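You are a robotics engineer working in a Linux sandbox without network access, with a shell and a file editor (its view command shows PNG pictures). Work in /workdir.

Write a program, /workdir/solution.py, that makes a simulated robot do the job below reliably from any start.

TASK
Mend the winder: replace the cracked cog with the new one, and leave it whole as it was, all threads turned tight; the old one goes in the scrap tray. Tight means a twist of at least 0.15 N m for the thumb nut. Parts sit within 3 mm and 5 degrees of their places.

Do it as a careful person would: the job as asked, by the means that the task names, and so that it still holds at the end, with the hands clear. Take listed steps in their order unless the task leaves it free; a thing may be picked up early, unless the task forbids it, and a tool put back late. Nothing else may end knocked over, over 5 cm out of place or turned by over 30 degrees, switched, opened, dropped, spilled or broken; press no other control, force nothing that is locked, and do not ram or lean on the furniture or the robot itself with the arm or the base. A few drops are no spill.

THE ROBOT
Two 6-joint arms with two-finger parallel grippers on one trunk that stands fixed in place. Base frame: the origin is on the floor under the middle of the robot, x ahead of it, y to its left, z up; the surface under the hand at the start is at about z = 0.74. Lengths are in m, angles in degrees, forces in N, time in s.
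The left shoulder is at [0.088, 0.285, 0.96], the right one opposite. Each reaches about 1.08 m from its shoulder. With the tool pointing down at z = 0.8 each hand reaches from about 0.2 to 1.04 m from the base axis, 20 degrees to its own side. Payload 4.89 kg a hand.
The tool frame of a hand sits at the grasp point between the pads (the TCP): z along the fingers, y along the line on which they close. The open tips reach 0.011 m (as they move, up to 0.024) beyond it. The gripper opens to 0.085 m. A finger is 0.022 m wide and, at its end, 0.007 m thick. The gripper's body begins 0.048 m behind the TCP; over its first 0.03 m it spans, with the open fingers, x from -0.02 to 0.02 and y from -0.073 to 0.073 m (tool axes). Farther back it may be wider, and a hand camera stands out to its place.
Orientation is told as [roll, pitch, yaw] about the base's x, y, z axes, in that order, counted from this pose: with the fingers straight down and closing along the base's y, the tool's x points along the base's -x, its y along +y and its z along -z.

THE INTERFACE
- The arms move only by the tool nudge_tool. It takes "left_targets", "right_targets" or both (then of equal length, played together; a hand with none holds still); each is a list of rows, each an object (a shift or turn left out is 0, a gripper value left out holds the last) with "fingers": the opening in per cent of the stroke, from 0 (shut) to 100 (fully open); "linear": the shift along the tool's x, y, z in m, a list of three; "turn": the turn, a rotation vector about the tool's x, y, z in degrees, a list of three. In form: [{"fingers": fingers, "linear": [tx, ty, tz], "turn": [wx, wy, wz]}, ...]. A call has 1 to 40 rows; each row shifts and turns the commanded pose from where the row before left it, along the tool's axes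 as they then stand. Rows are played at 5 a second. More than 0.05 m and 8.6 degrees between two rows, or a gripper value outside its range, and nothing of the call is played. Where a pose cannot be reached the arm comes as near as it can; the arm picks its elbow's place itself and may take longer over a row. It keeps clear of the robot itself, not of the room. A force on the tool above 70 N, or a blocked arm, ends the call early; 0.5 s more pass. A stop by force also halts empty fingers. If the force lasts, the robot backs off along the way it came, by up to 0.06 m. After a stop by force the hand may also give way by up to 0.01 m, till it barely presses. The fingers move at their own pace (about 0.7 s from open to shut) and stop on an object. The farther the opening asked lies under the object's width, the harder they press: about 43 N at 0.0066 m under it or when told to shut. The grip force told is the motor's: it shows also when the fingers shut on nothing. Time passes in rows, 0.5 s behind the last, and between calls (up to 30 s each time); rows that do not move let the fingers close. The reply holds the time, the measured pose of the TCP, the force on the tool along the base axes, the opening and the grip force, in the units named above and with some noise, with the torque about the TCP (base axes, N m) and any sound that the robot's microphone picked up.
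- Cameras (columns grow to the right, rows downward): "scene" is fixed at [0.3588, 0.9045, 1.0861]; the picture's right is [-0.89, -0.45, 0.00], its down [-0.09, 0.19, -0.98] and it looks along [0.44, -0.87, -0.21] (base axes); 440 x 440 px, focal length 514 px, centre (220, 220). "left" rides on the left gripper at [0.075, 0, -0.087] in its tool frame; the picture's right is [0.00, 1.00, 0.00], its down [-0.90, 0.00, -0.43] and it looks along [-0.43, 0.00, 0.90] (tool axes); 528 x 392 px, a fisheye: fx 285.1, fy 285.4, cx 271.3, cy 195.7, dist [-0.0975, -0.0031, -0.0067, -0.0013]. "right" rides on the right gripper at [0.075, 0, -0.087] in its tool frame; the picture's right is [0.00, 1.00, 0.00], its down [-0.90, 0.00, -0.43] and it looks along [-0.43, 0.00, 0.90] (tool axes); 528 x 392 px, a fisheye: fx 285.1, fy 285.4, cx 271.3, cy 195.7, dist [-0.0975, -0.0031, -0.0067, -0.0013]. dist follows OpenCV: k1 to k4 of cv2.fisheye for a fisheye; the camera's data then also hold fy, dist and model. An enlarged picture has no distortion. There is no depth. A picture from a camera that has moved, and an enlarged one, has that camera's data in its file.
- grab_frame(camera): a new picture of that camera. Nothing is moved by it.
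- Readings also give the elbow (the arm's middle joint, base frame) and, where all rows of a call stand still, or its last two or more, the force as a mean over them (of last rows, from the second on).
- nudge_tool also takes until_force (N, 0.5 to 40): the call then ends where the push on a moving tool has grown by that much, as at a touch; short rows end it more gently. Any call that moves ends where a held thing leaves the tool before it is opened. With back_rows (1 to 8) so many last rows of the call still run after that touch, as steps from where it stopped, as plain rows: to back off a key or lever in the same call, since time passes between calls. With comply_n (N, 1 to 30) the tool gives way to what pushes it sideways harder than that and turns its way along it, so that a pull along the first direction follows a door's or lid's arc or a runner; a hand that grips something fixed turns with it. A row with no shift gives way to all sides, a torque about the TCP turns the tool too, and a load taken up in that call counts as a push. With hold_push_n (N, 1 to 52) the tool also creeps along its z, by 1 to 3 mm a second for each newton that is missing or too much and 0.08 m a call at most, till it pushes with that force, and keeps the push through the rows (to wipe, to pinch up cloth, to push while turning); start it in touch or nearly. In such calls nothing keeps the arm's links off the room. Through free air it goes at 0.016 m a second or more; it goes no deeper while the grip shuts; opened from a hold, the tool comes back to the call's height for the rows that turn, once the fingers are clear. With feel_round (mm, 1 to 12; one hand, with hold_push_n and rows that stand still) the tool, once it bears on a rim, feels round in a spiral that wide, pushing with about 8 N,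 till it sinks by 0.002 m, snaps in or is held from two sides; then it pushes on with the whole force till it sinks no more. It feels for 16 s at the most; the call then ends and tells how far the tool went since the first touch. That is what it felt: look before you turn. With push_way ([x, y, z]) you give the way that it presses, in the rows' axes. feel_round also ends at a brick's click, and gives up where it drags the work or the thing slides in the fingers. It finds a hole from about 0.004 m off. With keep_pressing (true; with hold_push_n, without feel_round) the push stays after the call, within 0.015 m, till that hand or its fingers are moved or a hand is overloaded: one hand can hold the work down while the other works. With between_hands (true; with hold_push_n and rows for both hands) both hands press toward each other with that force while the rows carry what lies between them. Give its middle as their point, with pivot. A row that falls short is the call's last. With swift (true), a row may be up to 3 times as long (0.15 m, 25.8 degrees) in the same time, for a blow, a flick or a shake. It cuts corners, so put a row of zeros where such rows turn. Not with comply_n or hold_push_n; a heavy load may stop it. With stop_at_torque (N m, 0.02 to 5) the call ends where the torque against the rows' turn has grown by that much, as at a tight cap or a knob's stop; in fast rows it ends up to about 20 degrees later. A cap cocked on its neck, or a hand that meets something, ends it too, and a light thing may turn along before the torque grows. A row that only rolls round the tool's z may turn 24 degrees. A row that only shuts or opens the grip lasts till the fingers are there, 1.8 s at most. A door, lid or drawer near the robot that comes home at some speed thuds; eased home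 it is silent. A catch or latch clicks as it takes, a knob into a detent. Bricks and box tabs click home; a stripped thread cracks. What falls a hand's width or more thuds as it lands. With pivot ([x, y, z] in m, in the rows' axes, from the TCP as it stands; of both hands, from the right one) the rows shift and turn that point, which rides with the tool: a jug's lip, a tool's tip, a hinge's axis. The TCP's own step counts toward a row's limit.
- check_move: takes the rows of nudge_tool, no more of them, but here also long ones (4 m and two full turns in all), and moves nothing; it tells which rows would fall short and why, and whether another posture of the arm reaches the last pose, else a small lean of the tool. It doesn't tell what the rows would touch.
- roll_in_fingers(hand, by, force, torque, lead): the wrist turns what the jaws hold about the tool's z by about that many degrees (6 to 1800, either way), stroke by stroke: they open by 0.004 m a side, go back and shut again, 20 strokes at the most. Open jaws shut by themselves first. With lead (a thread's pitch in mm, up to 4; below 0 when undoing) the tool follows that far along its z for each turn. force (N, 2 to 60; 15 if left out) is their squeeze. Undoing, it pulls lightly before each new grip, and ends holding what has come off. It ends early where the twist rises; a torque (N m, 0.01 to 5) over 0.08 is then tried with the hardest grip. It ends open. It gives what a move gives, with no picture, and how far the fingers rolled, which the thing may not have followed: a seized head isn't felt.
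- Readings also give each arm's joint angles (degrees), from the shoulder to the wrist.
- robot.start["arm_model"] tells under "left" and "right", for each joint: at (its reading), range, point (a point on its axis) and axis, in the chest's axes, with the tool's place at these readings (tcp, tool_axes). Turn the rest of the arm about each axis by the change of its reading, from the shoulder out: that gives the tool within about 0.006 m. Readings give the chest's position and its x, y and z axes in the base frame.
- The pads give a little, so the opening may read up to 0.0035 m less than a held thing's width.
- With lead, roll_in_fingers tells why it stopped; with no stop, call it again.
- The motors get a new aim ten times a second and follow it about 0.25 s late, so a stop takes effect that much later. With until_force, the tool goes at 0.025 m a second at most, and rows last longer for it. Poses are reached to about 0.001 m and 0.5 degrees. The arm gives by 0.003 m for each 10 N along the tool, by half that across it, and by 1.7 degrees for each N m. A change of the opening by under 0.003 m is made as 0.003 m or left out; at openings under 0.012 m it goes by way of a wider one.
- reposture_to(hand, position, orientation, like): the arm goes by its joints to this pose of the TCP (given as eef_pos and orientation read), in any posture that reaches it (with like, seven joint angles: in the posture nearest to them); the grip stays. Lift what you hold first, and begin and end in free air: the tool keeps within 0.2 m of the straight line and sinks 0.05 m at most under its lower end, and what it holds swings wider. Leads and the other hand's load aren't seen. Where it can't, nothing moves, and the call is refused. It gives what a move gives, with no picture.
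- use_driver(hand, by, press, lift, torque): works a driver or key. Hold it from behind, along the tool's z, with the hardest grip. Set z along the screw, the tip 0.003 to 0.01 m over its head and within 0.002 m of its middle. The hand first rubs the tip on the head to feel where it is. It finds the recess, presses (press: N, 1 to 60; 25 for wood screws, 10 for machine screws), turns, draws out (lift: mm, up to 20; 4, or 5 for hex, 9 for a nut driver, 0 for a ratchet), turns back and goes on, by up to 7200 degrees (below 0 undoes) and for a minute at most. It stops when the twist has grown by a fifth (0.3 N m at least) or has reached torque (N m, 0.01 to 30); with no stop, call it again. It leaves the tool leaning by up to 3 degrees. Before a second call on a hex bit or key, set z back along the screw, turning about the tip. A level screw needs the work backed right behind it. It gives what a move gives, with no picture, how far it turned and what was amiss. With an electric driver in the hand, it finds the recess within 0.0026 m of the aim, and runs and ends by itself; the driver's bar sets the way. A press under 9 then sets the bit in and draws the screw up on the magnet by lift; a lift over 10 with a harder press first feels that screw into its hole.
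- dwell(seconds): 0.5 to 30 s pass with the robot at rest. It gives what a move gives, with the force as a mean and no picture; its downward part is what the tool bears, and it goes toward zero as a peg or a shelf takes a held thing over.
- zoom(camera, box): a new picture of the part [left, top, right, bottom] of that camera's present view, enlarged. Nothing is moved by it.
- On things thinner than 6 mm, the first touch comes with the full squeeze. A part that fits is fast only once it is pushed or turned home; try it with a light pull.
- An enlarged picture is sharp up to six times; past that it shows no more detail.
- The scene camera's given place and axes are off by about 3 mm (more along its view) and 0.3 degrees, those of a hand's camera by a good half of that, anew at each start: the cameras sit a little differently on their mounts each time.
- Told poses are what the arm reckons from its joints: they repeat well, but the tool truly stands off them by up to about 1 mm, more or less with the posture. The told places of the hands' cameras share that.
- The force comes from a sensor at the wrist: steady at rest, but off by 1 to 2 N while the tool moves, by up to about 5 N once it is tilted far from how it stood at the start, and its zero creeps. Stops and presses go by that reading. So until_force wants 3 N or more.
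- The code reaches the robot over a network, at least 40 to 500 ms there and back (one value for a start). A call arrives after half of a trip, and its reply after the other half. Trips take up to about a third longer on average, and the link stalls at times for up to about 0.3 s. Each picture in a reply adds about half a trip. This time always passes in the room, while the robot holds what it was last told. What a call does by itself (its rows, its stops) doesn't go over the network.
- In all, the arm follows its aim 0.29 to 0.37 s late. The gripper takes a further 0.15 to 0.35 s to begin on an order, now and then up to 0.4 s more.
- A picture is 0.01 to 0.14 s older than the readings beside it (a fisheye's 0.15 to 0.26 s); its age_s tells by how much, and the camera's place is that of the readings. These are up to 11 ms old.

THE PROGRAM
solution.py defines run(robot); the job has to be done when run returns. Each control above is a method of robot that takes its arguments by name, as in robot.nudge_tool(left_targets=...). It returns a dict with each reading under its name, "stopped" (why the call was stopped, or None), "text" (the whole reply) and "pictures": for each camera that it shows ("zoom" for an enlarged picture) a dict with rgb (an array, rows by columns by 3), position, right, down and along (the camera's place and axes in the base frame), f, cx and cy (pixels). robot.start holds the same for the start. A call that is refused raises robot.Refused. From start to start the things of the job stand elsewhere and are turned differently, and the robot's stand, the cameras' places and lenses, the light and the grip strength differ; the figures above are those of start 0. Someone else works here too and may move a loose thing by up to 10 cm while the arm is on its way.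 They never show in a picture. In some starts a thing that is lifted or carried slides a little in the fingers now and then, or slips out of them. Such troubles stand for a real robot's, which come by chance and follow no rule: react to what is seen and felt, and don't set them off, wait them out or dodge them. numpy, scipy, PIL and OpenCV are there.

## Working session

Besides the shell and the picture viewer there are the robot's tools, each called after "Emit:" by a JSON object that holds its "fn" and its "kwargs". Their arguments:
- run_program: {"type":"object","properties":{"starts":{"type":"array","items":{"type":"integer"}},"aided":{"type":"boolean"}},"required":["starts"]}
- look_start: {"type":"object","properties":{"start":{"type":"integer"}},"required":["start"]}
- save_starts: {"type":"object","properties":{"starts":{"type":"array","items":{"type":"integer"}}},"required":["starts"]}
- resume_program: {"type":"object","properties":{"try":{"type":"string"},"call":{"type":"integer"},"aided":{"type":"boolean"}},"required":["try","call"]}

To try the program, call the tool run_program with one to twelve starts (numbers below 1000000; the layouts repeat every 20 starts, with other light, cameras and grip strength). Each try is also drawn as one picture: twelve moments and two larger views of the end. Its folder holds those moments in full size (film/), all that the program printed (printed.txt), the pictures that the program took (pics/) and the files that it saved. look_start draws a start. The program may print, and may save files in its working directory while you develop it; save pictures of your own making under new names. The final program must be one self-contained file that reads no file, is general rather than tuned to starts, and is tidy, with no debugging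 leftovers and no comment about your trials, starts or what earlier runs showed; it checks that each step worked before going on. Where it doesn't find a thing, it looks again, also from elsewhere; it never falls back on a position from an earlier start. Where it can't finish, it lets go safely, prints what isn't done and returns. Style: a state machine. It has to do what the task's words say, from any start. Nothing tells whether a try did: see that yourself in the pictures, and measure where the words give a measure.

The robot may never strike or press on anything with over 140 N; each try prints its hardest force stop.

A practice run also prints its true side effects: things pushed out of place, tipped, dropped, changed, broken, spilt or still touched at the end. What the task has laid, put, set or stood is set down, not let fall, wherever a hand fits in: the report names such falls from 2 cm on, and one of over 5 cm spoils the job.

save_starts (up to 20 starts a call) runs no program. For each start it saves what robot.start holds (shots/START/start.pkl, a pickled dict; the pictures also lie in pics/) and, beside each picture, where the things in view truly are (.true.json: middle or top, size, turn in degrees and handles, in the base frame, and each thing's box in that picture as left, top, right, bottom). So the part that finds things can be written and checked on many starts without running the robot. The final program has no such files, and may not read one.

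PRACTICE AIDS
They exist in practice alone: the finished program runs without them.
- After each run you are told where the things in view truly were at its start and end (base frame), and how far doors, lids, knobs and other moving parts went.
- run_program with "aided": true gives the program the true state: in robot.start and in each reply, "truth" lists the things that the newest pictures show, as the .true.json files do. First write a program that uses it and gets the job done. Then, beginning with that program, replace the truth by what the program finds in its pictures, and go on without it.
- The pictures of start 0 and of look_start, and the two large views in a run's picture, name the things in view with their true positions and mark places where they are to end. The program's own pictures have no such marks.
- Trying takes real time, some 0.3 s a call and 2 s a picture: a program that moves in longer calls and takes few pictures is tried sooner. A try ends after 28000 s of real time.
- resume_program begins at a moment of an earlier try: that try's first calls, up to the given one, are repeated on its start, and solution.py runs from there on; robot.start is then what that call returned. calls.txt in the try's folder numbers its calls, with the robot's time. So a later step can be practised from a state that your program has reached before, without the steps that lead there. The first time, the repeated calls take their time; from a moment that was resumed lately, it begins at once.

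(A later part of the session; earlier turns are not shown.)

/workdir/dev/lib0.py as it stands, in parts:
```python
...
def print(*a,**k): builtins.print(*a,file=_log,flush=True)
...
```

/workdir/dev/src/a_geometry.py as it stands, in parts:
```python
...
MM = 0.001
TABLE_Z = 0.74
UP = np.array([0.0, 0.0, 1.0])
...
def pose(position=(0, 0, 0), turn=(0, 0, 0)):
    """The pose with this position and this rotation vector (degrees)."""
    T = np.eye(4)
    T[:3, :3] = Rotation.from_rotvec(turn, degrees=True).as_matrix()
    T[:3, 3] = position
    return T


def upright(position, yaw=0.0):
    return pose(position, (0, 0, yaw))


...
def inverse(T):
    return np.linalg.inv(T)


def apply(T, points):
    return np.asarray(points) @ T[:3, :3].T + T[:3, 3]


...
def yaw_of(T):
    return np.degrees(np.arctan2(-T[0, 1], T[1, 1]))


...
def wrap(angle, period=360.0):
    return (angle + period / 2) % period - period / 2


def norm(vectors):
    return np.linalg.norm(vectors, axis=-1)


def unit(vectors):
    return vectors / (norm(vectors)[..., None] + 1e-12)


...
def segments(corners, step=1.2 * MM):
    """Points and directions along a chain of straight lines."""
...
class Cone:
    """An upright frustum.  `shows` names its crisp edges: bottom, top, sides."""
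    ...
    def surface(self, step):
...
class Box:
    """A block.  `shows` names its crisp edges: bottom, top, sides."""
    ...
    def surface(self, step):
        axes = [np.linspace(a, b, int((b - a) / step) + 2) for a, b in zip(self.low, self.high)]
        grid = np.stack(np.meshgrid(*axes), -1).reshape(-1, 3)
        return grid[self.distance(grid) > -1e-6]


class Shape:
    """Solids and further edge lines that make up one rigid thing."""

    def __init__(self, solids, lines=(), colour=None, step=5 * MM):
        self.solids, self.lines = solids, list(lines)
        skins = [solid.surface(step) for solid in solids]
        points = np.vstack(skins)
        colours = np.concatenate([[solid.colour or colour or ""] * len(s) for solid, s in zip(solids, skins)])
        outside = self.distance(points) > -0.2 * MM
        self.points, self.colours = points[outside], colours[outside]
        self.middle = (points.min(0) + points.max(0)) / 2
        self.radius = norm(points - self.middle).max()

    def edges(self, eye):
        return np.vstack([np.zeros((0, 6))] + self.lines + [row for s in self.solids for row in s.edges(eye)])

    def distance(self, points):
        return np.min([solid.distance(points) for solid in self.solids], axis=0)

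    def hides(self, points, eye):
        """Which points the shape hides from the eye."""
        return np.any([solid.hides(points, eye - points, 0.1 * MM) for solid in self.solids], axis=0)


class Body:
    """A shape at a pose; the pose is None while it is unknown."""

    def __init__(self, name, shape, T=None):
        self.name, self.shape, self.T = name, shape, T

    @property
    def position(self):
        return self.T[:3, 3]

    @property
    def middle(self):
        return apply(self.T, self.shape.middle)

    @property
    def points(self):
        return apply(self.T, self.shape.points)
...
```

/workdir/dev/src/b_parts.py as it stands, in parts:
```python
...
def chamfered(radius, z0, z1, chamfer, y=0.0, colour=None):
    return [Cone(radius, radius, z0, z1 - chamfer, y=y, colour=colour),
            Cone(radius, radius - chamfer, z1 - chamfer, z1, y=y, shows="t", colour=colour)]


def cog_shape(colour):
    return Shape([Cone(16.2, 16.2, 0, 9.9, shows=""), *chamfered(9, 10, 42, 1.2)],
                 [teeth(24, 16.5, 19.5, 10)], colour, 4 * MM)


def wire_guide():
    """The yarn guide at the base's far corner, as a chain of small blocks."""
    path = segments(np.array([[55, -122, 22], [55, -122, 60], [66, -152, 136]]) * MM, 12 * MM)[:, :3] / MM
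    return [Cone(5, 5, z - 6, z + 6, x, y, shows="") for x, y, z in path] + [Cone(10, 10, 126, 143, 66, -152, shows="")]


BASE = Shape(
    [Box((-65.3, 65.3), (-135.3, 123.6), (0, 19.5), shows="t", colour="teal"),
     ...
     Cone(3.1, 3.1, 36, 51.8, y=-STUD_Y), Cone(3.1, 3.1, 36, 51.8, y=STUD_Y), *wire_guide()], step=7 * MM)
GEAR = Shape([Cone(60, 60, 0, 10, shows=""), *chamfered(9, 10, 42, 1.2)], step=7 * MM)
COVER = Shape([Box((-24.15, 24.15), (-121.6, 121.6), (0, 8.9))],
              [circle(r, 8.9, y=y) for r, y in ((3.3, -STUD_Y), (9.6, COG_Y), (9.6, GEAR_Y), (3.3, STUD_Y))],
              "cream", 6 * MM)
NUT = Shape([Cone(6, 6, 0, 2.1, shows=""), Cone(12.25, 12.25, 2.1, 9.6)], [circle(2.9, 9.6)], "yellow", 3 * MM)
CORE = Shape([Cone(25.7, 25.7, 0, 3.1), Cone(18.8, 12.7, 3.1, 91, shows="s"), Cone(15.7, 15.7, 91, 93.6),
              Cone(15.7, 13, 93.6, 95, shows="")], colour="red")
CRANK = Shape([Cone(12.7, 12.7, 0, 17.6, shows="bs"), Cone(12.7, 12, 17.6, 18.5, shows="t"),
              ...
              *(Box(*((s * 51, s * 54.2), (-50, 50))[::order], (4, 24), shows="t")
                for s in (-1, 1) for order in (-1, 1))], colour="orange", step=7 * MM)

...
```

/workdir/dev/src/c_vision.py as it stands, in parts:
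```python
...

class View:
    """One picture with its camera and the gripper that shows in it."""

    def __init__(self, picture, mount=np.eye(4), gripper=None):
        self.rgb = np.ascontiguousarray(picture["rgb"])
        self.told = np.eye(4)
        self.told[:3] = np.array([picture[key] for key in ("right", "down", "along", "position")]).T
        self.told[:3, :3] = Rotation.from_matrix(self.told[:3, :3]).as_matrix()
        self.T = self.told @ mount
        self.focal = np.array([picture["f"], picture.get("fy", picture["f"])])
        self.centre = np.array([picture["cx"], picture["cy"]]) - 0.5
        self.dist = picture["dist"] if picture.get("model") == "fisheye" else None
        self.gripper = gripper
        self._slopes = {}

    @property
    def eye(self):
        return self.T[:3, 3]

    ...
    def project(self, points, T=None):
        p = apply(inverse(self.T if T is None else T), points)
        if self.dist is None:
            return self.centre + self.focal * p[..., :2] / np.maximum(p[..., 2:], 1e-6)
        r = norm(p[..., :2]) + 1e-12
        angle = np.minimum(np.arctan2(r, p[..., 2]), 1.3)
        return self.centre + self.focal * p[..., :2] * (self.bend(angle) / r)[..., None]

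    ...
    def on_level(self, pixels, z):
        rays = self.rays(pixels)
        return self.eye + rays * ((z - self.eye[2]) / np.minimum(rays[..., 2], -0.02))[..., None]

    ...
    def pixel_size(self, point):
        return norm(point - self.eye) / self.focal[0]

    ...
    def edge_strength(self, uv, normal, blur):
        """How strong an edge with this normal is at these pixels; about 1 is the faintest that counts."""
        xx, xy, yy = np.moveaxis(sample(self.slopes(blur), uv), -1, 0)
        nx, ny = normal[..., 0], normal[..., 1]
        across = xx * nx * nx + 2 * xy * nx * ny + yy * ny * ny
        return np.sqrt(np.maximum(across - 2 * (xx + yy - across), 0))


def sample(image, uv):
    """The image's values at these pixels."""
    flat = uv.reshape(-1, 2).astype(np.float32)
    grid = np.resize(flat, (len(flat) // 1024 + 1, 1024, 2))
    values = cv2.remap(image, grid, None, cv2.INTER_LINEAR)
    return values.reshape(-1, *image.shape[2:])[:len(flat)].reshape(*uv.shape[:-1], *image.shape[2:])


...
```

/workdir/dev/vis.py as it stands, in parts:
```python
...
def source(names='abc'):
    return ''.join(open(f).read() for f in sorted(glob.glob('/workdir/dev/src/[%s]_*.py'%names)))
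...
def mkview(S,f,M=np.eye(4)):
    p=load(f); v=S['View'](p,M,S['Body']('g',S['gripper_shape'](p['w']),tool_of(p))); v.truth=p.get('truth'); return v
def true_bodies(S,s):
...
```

View /workdir/out/m.png

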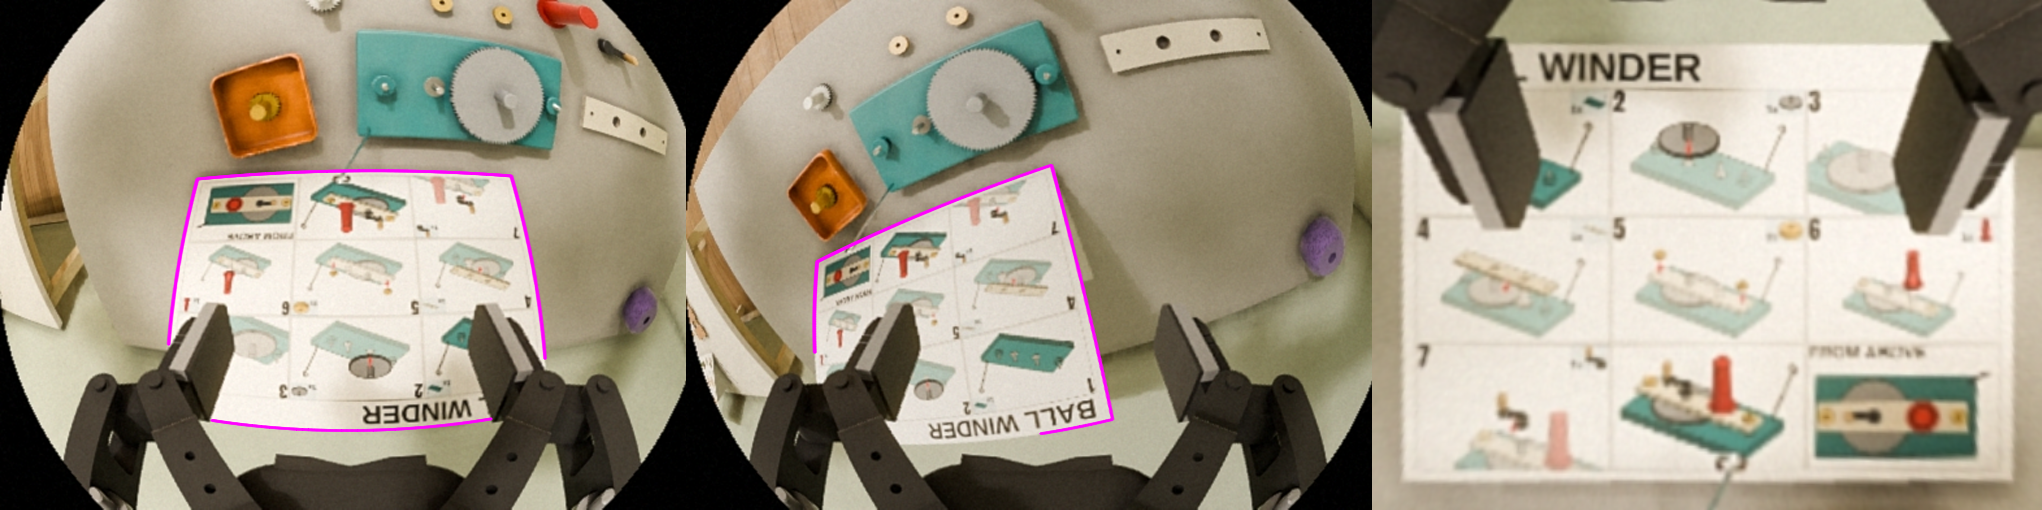

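View /workdir/out/m2.png

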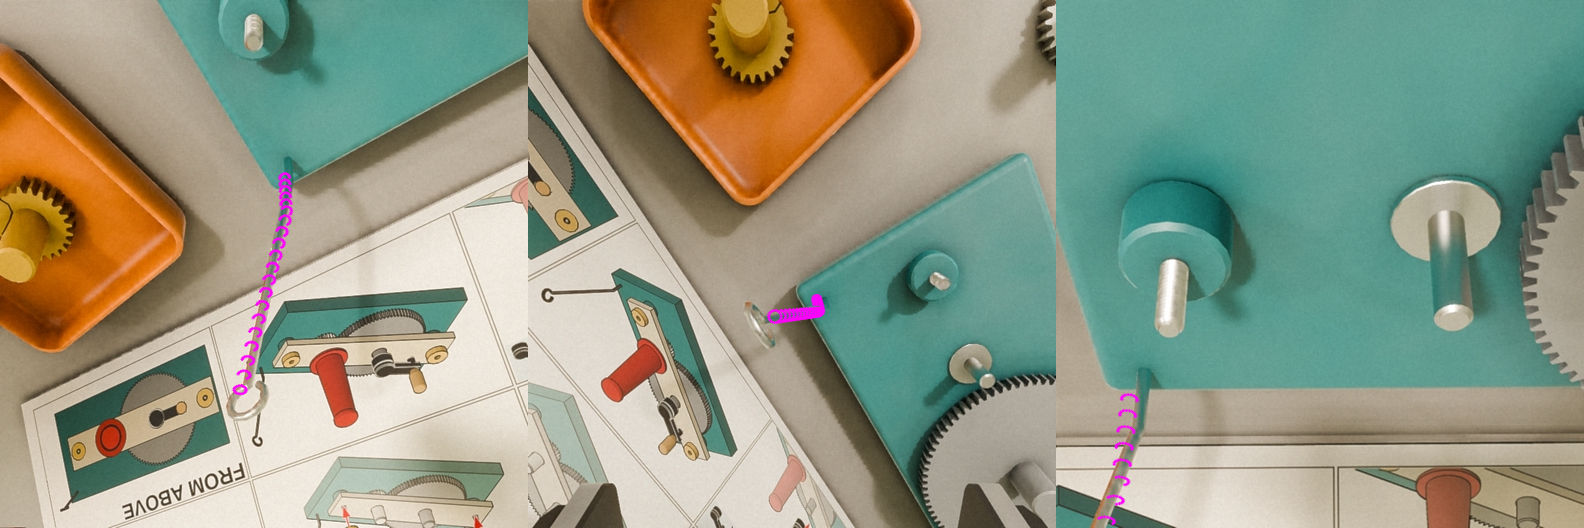

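```bash
cd /workdir; python3 - <<'EOF'
s=open('dev/src/a_geometry.py').read()
s=s[:s.index('class Shape:')]+'''class Shape:
    """Solids and further edge lines that make up one rigid thing.

    `period` is the turn about z after which it looks the same (0 if it is round).
    """

    def __init__(self, solids, lines=(), colour=None, step=5 * MM, period=360):
        self.solids, self.lines, self.period = solids, list(lines), period
        self.skins = [solid.surface(step) for solid in solids]
        points = np.vstack(self.skins)
        colours = np.repeat([solid.colour or colour or "" for solid in solids], [len(s) for s in self.skins])
        outside = self.distance(points) > -0.2 * MM
        self.points, self.colours = points[outside], colours[outside]
        self.middle = (points.min(0) + points.max(0)) / 2
        self.radius = norm(points - self.middle).max()

    def edges(self, eye):
        return np.vstack([np.zeros((0, 6))] + self.lines + [row for s in self.solids for row in s.edges(eye)])

    def distance(self, points):
        return np.min([solid.distance(points) for solid in self.solids], axis=0)

    def normals(self, points):
        return unit(np.stack([self.distance(points + d) - self.distance(points - d) for d in np.eye(3) * MM / 2], -1))

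    def hides(self, points, eye):
        """Which points the shape hides from the eye."""
        rays = eye - points
        share = np.clip(((self.middle - points) * rays).sum(1) / (rays * rays).sum(1), 0, 1)
        near = norm(points + share[:, None] * rays - self.middle) < self.radius
        if near.any():
            near[near] = np.any([solid.hides(points[near], rays[near], 0.1 * MM) for solid in self.solids], axis=0)
        return near


class Body:
    """A shape at a pose."""

    def __init__(self, name, shape, T=np.eye(4)):
        self.name, self.shape, self.T = name, shape, T

    @property
    def position(self):
        return self.T[:3, 3]

    @property
    def middle(self):
        return apply(self.T, self.shape.middle)

    @property
    def points(self):
        return apply(self.T, self.shape.points)

    def distance(self, points):
        return self.shape.distance(apply(inverse(self.T), points))

    def hides(self, points, eye):
        back = inverse(self.T)
        return self.shape.hides(apply(back, points), apply(back, eye))


def carry(bodies, T):
    """Move the bodies as one so that the first comes to T."""
    motion = T @ inverse(bodies[0].T)
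    for body in bodies:
        body.T = motion @ body.T


class Terrain:
    """A map of the greatest height near each place on the table."""

    CELL, CORNER, SIZE = 3 * MM, np.array([0.15, -0.8]), (420, 600)

    def __init__(self, bodies, margin):
        heights = np.full(self.SIZE, TABLE_Z, np.float32)
        for body in bodies:
            points = body.points
            np.maximum.at(heights, self.cells(points), points[:, 2])
        heights = cv2.morphologyEx(heights, cv2.MORPH_CLOSE, np.ones((5, 5)))
        width = 2 * round(margin / self.CELL) + 1
        self.heights = cv2.dilate(heights, cv2.getStructuringElement(cv2.MORPH_ELLIPSE, (width, width)))

    @classmethod
    def cells(cls, points):
        index = np.clip(np.round((points[..., :2] - cls.CORNER) / cls.CELL), 0, np.array(cls.SIZE) - 1).astype(int)
        return index[..., 0], index[..., 1]

    def depth(self, points):
        """How far the lowest of these points lies under the terrain."""
        return (self.heights[self.cells(points)] - points[..., 2]).max(-1)


'''
open('dev/src/a_geometry.py','w').write(s)
s=open('dev/src/b_parts.py').read()
a=s.index('def wire_guide'); b=s.index('BASE = ')
s=s[:a]+'''def wire_guide():
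    """The yarn guide at the base's far corner, as a chain of short rods."""
    path = segments(np.array([[54, -122, 22], [54, -122, 48], [68, -148, 128]]) * MM, 8 * MM)[:, :3] / MM
    return [Cone(2.5, 2.5, z - 4, z + 4, x, y, "") for x, y, z in path] + [Cone(7, 7, 126, 142, 70, -151, "")]


'''+s[b:]
s=s.replace('colour, 4 * MM)\n\n\ndef wire','colour, 4 * MM, period=15)\n\n\ndef wire')
s=s.replace('*chamfered(9, 10, 42, 1.2)], step=7 * MM)','*chamfered(9, 10, 42, 1.2)], step=7 * MM, period=0)')
s=s.replace('"yellow", 3 * MM)','"yellow", 3 * MM,\n            period=0)').replace('colour="red")','colour="red", period=0)').replace('colour="orange", step=7 * MM)','''colour="orange", step=7 * MM, period=90)
LEAFLET = Shape([Box((0, 300), (-210, 210), (-2, 0), shows="t", colour="paper"),
                 *(Box(x, y, (0, 0.5), shows="", colour="teal")
                   for x, y in (((16, 32), (-185, -74)), ((56, 72), (-185, -74)), ((25, 50), (-45, 50)),
                                ((192, 220), (95, 170))))], step=10 * MM)
LEAFLET_LEAN = pose((0, 0, 4 * MM), (0, -60, 0))''')
open('dev/src/b_parts.py','w').write(s)
s=open('dev/src/c_vision.py').read()
s=s.replace('''        self._slopes = {}
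''','''        self._slopes, self._hsv = {}, None
''')
s=s.replace('''

def sample(image, uv):''','''
    def silhouette(self, bodies):
        """The pixels that these bodies cover."""
        mask = np.zeros(self.rgb.shape[:2], np.uint8)
        for body in bodies:
            for skin in body.shape.skins:
                points = apply(body.T, skin)
                uv = self.project(points[unit(points - self.eye) @ self.T[:3, 2] > 0.3])
                if len(uv) > 2:
                    cv2.fillConvexPoly(mask, cv2.convexHull(np.round(uv).astype(np.int32)), 1)
        return cv2.dilate(mask, np.ones((5, 5))) > 0

    def colours(self):
        """Hue, saturation and brightness relative to the table's colour, and the pixels that are of use."""
        if self._hsv is None:
            rgb = cv2.GaussianBlur(self.rgb.astype(np.float32), (0, 0), 0.8) + 1
            rays = self.rays(np.dstack(np.meshgrid(np.arange(rgb.shape[1]), np.arange(rgb.shape[0]))))
            usable = (rays @ self.T[:3, 2] > 0.58) & (rays[..., 2] < -0.3) & ~self.silhouette([self.gripper])
            pixels = rgb[usable]
            pixels = pixels[pixels.max(1) > np.quantile(pixels.max(1), 0.25)]
            saturation = 1 - pixels.min(1) / pixels.max(1)
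            white = np.median(pixels[saturation < np.quantile(saturation, 0.7)], axis=0)
            self._hsv = *cv2.split(cv2.cvtColor(rgb / white, cv2.COLOR_RGB2HSV)), usable
        return self._hsv

    def likeness(self, colour, scene):
        """For each pixel, from -1 to 1, whether it has this colour; 0 where a known thing could be the cause."""
        hue, saturation, value, usable = self.colours()
        if colour in HUES:
            middle, width, least = HUES[colour]
            like = np.minimum((width - abs(wrap(hue - middle))) / 3, (saturation - least) / 0.08)
            like = np.minimum(like, (value - 0.2) / 0.1)
        elif colour == "black":
            like = np.minimum((0.52 - value) / 0.12, (0.42 - saturation) / 0.1)
        else:
            like = np.minimum((0.3 - saturation) / 0.08, (value - 0.7) / 0.15)
            table = (usable & (like > 0) & ~self.silhouette(scene)).astype(np.float32)
            level = cv2.GaussianBlur(np.dstack([value * table + 1e-3, table + 1e-3])[::4, ::4], (0, 0), 4)
            level = cv2.resize(level[..., 0] / level[..., 1], value.shape[::-1])
            brighter = np.clip((value / level - 1.07) / 0.06, -1, 1)
            like = np.minimum(like, 0.3 + 0.7 * brighter if colour == "white" else 0.4 + 0.3 * brighter)
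        like = np.clip(like, -1, 1).astype(np.float32)
        doubles = [body for body in scene if set(body.shape.colours) & {"paper", colour, *ALIKE.get(colour, ())}]
        return np.where(self.silhouette(doubles), np.minimum(like, 0), like) * usable


def sample(image, uv):''')
s=s.replace('''class View:''','''HUES = {"teal": (182, 22, 0.28), "red": (6, 14, 0.42), "orange": (28, 9, 0.68), "yellow": (48, 9, 0.3),
        "tan": (36, 10, 0.18)}  # middle and half width of the hue, least saturation
ALIKE = {"yellow": ["tan"], "tan": ["yellow", "orange", "cream"], "white": ["cream"], "cream": ["white"]}


class View:''')
open('dev/src/c_vision.py','w').write(s)
EOF
cat > dev/src/d_search.py <<'EOF'
# ---------------------------------------------------------------- searching by colour

class Template:
    """Colour swatches and outline of some bodies, by which to rate many poses of them at once."""

    def __init__(self, bodies, views, scene):
        self.bodies, self.views, self.scene = bodies, views, [body for body in scene if body not in bodies]
        first, rows, names = bodies[0], [], []
        for body in bodies:
            shape, T = body.shape, inverse(first.T) @ body.T
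            keep = (shape.colours != "") & (shape.colours != "paper")
            for other in bodies:
                if other is not body:
                    keep &= ~other.hides(body.points, first.middle + UP)
            rows.append(np.hstack([apply(T, shape.points[keep]), shape.normals(shape.points[keep]) @ T[:3, :3].T]))
            names += list(shape.colours[keep])
        keep = np.random.default_rng(0).permutation(len(names))[:260]
        self.swatches, self.names = np.vstack(rows)[keep], np.array(names)[keep]
        self.maps = [{name: view.likeness(name, self.scene) for name in set(names)} for view in views]
        self.outline = None
        if first.shape in (COVER, LEAFLET):
            edges = first.shape.edges(UP)
            edges = edges[edges[:, 2] > edges[:, 2].max() - 0.2 * MM]
            self.outline = edges[::len(edges) // 150]

    def rate(self, poses, blur=1.5 * MM):
        """About 1 for a pose that suits the pictures, 0 for one out of sight and less for a wrong one."""
        turn, shift = poses[:, :3, :3].transpose(0, 2, 1), poses[:, None, :3, 3]
        points, normals = self.swatches[:, :3] @ turn + shift, self.swatches[:, 3:] @ turn
        merit = np.zeros(len(poses))
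        for view, maps in zip(self.views, self.maps):
            facing, uv = np.maximum((unit(view.eye - points) * normals).sum(-1), 0), view.project(points)
            for name, likeness in maps.items():
                mine = self.names == name
                merit += (facing[:, mine] * sample(likeness, uv[:, mine])).sum(1) / (0.25 * len(mine))
            if self.outline is not None:
                line = self.outline[:, :3] @ turn + shift
                uv = view.project(line)
                normal = unit(view.project(line + MM * self.outline[:, 3:] @ turn) - uv)[..., ::-1] * [1, -1]
                strength = view.edge_strength(uv, normal, blur / view.pixel_size(poses[0, :3, 3]))
                merit += 3 * (strength / (strength + 4) * (sample(view.colours()[3] * 1.0, uv) > 0.5)).mean(1)
        return merit / len(self.views)

    def blobs(self, height, most=5):
        """The places, at this height, of the patches of the main colour whose size suits best."""
        main = max(set(self.names), key=list(self.names).count)
        radius, found = self.bodies[0].shape.radius, []
        for view, maps in zip(self.views, self.maps):
            mask = cv2.morphologyEx((maps[main] > 0.3).astype(np.uint8), cv2.MORPH_OPEN, np.ones((3, 3)))
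            mask = cv2.morphologyEx(mask, cv2.MORPH_CLOSE, np.ones((7, 7)))
            _, _, stats, centres = cv2.connectedComponentsWithStats(mask)
            for area, place in zip(stats[1:, cv2.CC_STAT_AREA], view.on_level(centres[1:], height)):
                misfit = abs(np.log(np.sqrt(area) * view.pixel_size(place) / (1.1 * radius)))
                if misfit < 1.3 and Terrain.CORNER[0] < place[0] < 1.3:
                    found.append((misfit, place))
        return [place for _, place in sorted(found, key=lambda entry: entry[0])[:most * len(self.views)]]

    def distinct(self, poses, merits, most):
        """The best of the poses that differ from each other."""
        shape = self.bodies[0].shape
        marks = shape.middle + shape.radius / 2 * np.array([[0, 0, 1], [0, 0, -1], [0, shape.period > 90, 0]])
        order = np.argsort(-merits)[:40 * most]
        places, keep = marks @ poses[order, :3, :3].transpose(0, 2, 1) + poses[order, None, :3, 3], []
        for i, place in enumerate(places):
            if len(keep) < most and (norm(places[keep] - place).max(1) > min(shape.radius / 3, 0.012)).all():
                keep.append(i)
        return poses[order[keep]]

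    def climb(self, poses, wander, most, rounds=14):
        """Improve the poses by ever smaller random steps (mm, degrees) and return the best distinct ones."""
        random, middle = np.random.default_rng(0), self.bodies[0].shape.middle
        merits = np.concatenate([self.rate(poses[i:i + 1000], 4 * MM) for i in range(0, len(poses), 1000)])
        poses = self.distinct(poses, merits, 4 * most)
        for scale in np.geomspace(1, 0.12, rounds):
            steps = random.normal(size=(len(poses), 40, 6)) * wander * scale
            steps[:, 0] = 0
            tried = np.repeat(poses, 40, axis=0)
            centres = tried[:, :3, :3] @ middle + tried[:, :3, 3] + steps.reshape(-1, 6)[:, :3] * MM
            tried[:, :3, :3] = Rotation.from_rotvec(steps.reshape(-1, 6)[:, 3:], degrees=True).as_matrix() @ tried[:, :3, :3]
            tried[:, :3, 3] = centres - tried[:, :3, :3] @ middle
            merits = self.rate(tried, (1 + 3 * scale) * MM).reshape(-1, 40)
            poses = tried[np.arange(len(poses)) * 40 + merits.argmax(1)]
        return self.distinct(poses, merits.max(1), most)


def spins(shape, step):
    """Turns about z that cover all the looks of a shape."""
    return np.arange(0, shape.period, step) if shape.period else np.zeros(1)


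def find_standing(bodies, views, scene):
    """Poses at which the pictures may show the bodies standing on the table, the likeliest first."""
    template, shape = Template(bodies, views, scene), bodies[0].shape
    poses = [upright((x, y, TABLE_Z), yaw) @ pose(-shape.middle * [1, 1, 0])
             for x, y, _ in template.blobs(TABLE_Z + min(shape.middle[2], 0.04)) for yaw in spins(shape, 15)]
    if not poses:
        return []
    reach = shape.radius / MM / 5
    poses = template.climb(np.array(poses), np.array([reach, reach, 0, 0, 0, 8 * (shape.period > 15)]), 3)
    return [T for T, merit in zip(poses, template.rate(poses)) if merit > 0.1]


def find_leaflet(leaflet, views, scene):
    """The pose of the leaflet that leans behind the work, or None."""
    template = Template([leaflet], views, scene)
    poses = [upright((x, y, TABLE_Z), yaw) @ LEAFLET_LEAN for x in np.arange(0.6, 1.15, 0.02)
             for y in np.arange(-0.3, 0.5, 0.02) for yaw in range(-24, 25, 8)]
    poses = template.climb(np.array(poses), np.array([10, 10, 0, 0, 0, 4]), 3)
    return poses[0] if template.rate(poses)[0] > 0.3 else None


EOF
cat > /tmp/t5.py <<'EOF'
import sys,time; sys.path.insert(0,'dev')
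from vis import *
exec(source('abcd')); S=globals()
for s in range(20):
    bs,tr=true_bodies(S,s); L=list(bs.values()); W=L[:8]
    V=[mkview(S,f'out/sv{s}/o{i}w') for i in range(4)]
    out=f'{s:2d}'
    def err(T,T0,p=360): return f'({(T[0,3]-T0[0,3])*1e3:4.0f},{(T[1,3]-T0[1,3])*1e3:4.0f},{wrap(yaw_of(T)-yaw_of(T0),p):4.0f})'
    t=time.time(); T0=W[0].T
    ps=find_standing(W,V[:1],[]); tm=Template(W,V[:1],[])
    out+=' W '+err(ps[0],T0)+str(tm.rate(np.array(ps)).round(2))+f' {time.time()-t:.1f}s'
    carry(W,ps[0]); t=time.time()
    lf=Body('leaflet',LEAFLET); T=find_leaflet(lf,V[:2],W)
    if T is not None:
        lf.T=T; out+=f' L {Template([lf],V[:2],W).rate(T[None])[0]:.2f}'
        if 'leaflet' in tr:
            c=apply(upright(T[:3,3],yaw_of(T)),[0.098,0,0])[:2]-tr['leaflet']['centre'][:2]; out+=f'({c[0]*1e3:.0f},{c[1]*1e3:.0f},{yaw_of(T)-tr["leaflet"]["yaw"]-90:.0f})'
    out+=f' {time.time()-t:.1f}s'
    sc=W+([lf] if T is not None else [])
    for n,p in (('tray',90),('new',15)):
        b=bs[n]; T0=b.T; ps=find_standing([b],V[:2],sc)
        out+=f' {n} '+(err(ps[0],T0,p)+str(Template([b],V[:2],sc).rate(np.array(ps)).round(2)) if ps else 'none'); sc=sc+[b]
    print(out,flush=True)
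EOF
python3 /tmp/t5.py
```

```text
 0 W (   2,   2,   2)[0.8] 0.8s 3.8s tray (   3,   1,  -2)[1.] new (  -1,   1,  -3)[0.81 0.47 0.34]
 1 W (   0,  -2,   1)[0.49] 0.6s 3.5s tray (  -2,   2,   2)[0.99] new ( 243, 226,   5)[1.09 0.64 0.19]
 2 W (   0,  -1,   0)[0.62] 0.8s 3.8s tray (   5,  -6,   2)[0.97] new ( 365, 143,  -5)[0.86 0.66 0.59]
 3 W (   2,   3,  -0)[0.72] 0.6s 2.9s tray (  17,   1,  -0)[0.34] new (   1,   1,  -1)[0.82 0.49 0.18]
 4 W (  -0,  -2,  -0)[0.6] 0.5s L 0.31(42,-189,-1) 3.0s tray (   5,  -2,   4)[0.16] new (  -2,  -4,   5)[0.53 0.45 0.41]
 5 W (   2,   1,   2)[0.81 0.13] 0.6s 3.0s tray (   3,  -1,  -1)[0.16] new (  84, -66,  -1)[0.85 0.84 0.5 ]
 6 W (   0,  -0,   0)[0.64] 0.6s 3.0s tray (  -2, -10,  -1)[1.] new ( 353, 250,   1)[0.95 0.86 0.71]Traceback (most recent call last):
  File "/tmp/t5.py", line 11, in <module>
    out+=' W '+err(ps[0],T0)+str(tm.rate(np.array(ps)).round(2))+f' {time.time()-t:.1f}s'
                   ~~^^^
IndexError: list index out of range
```

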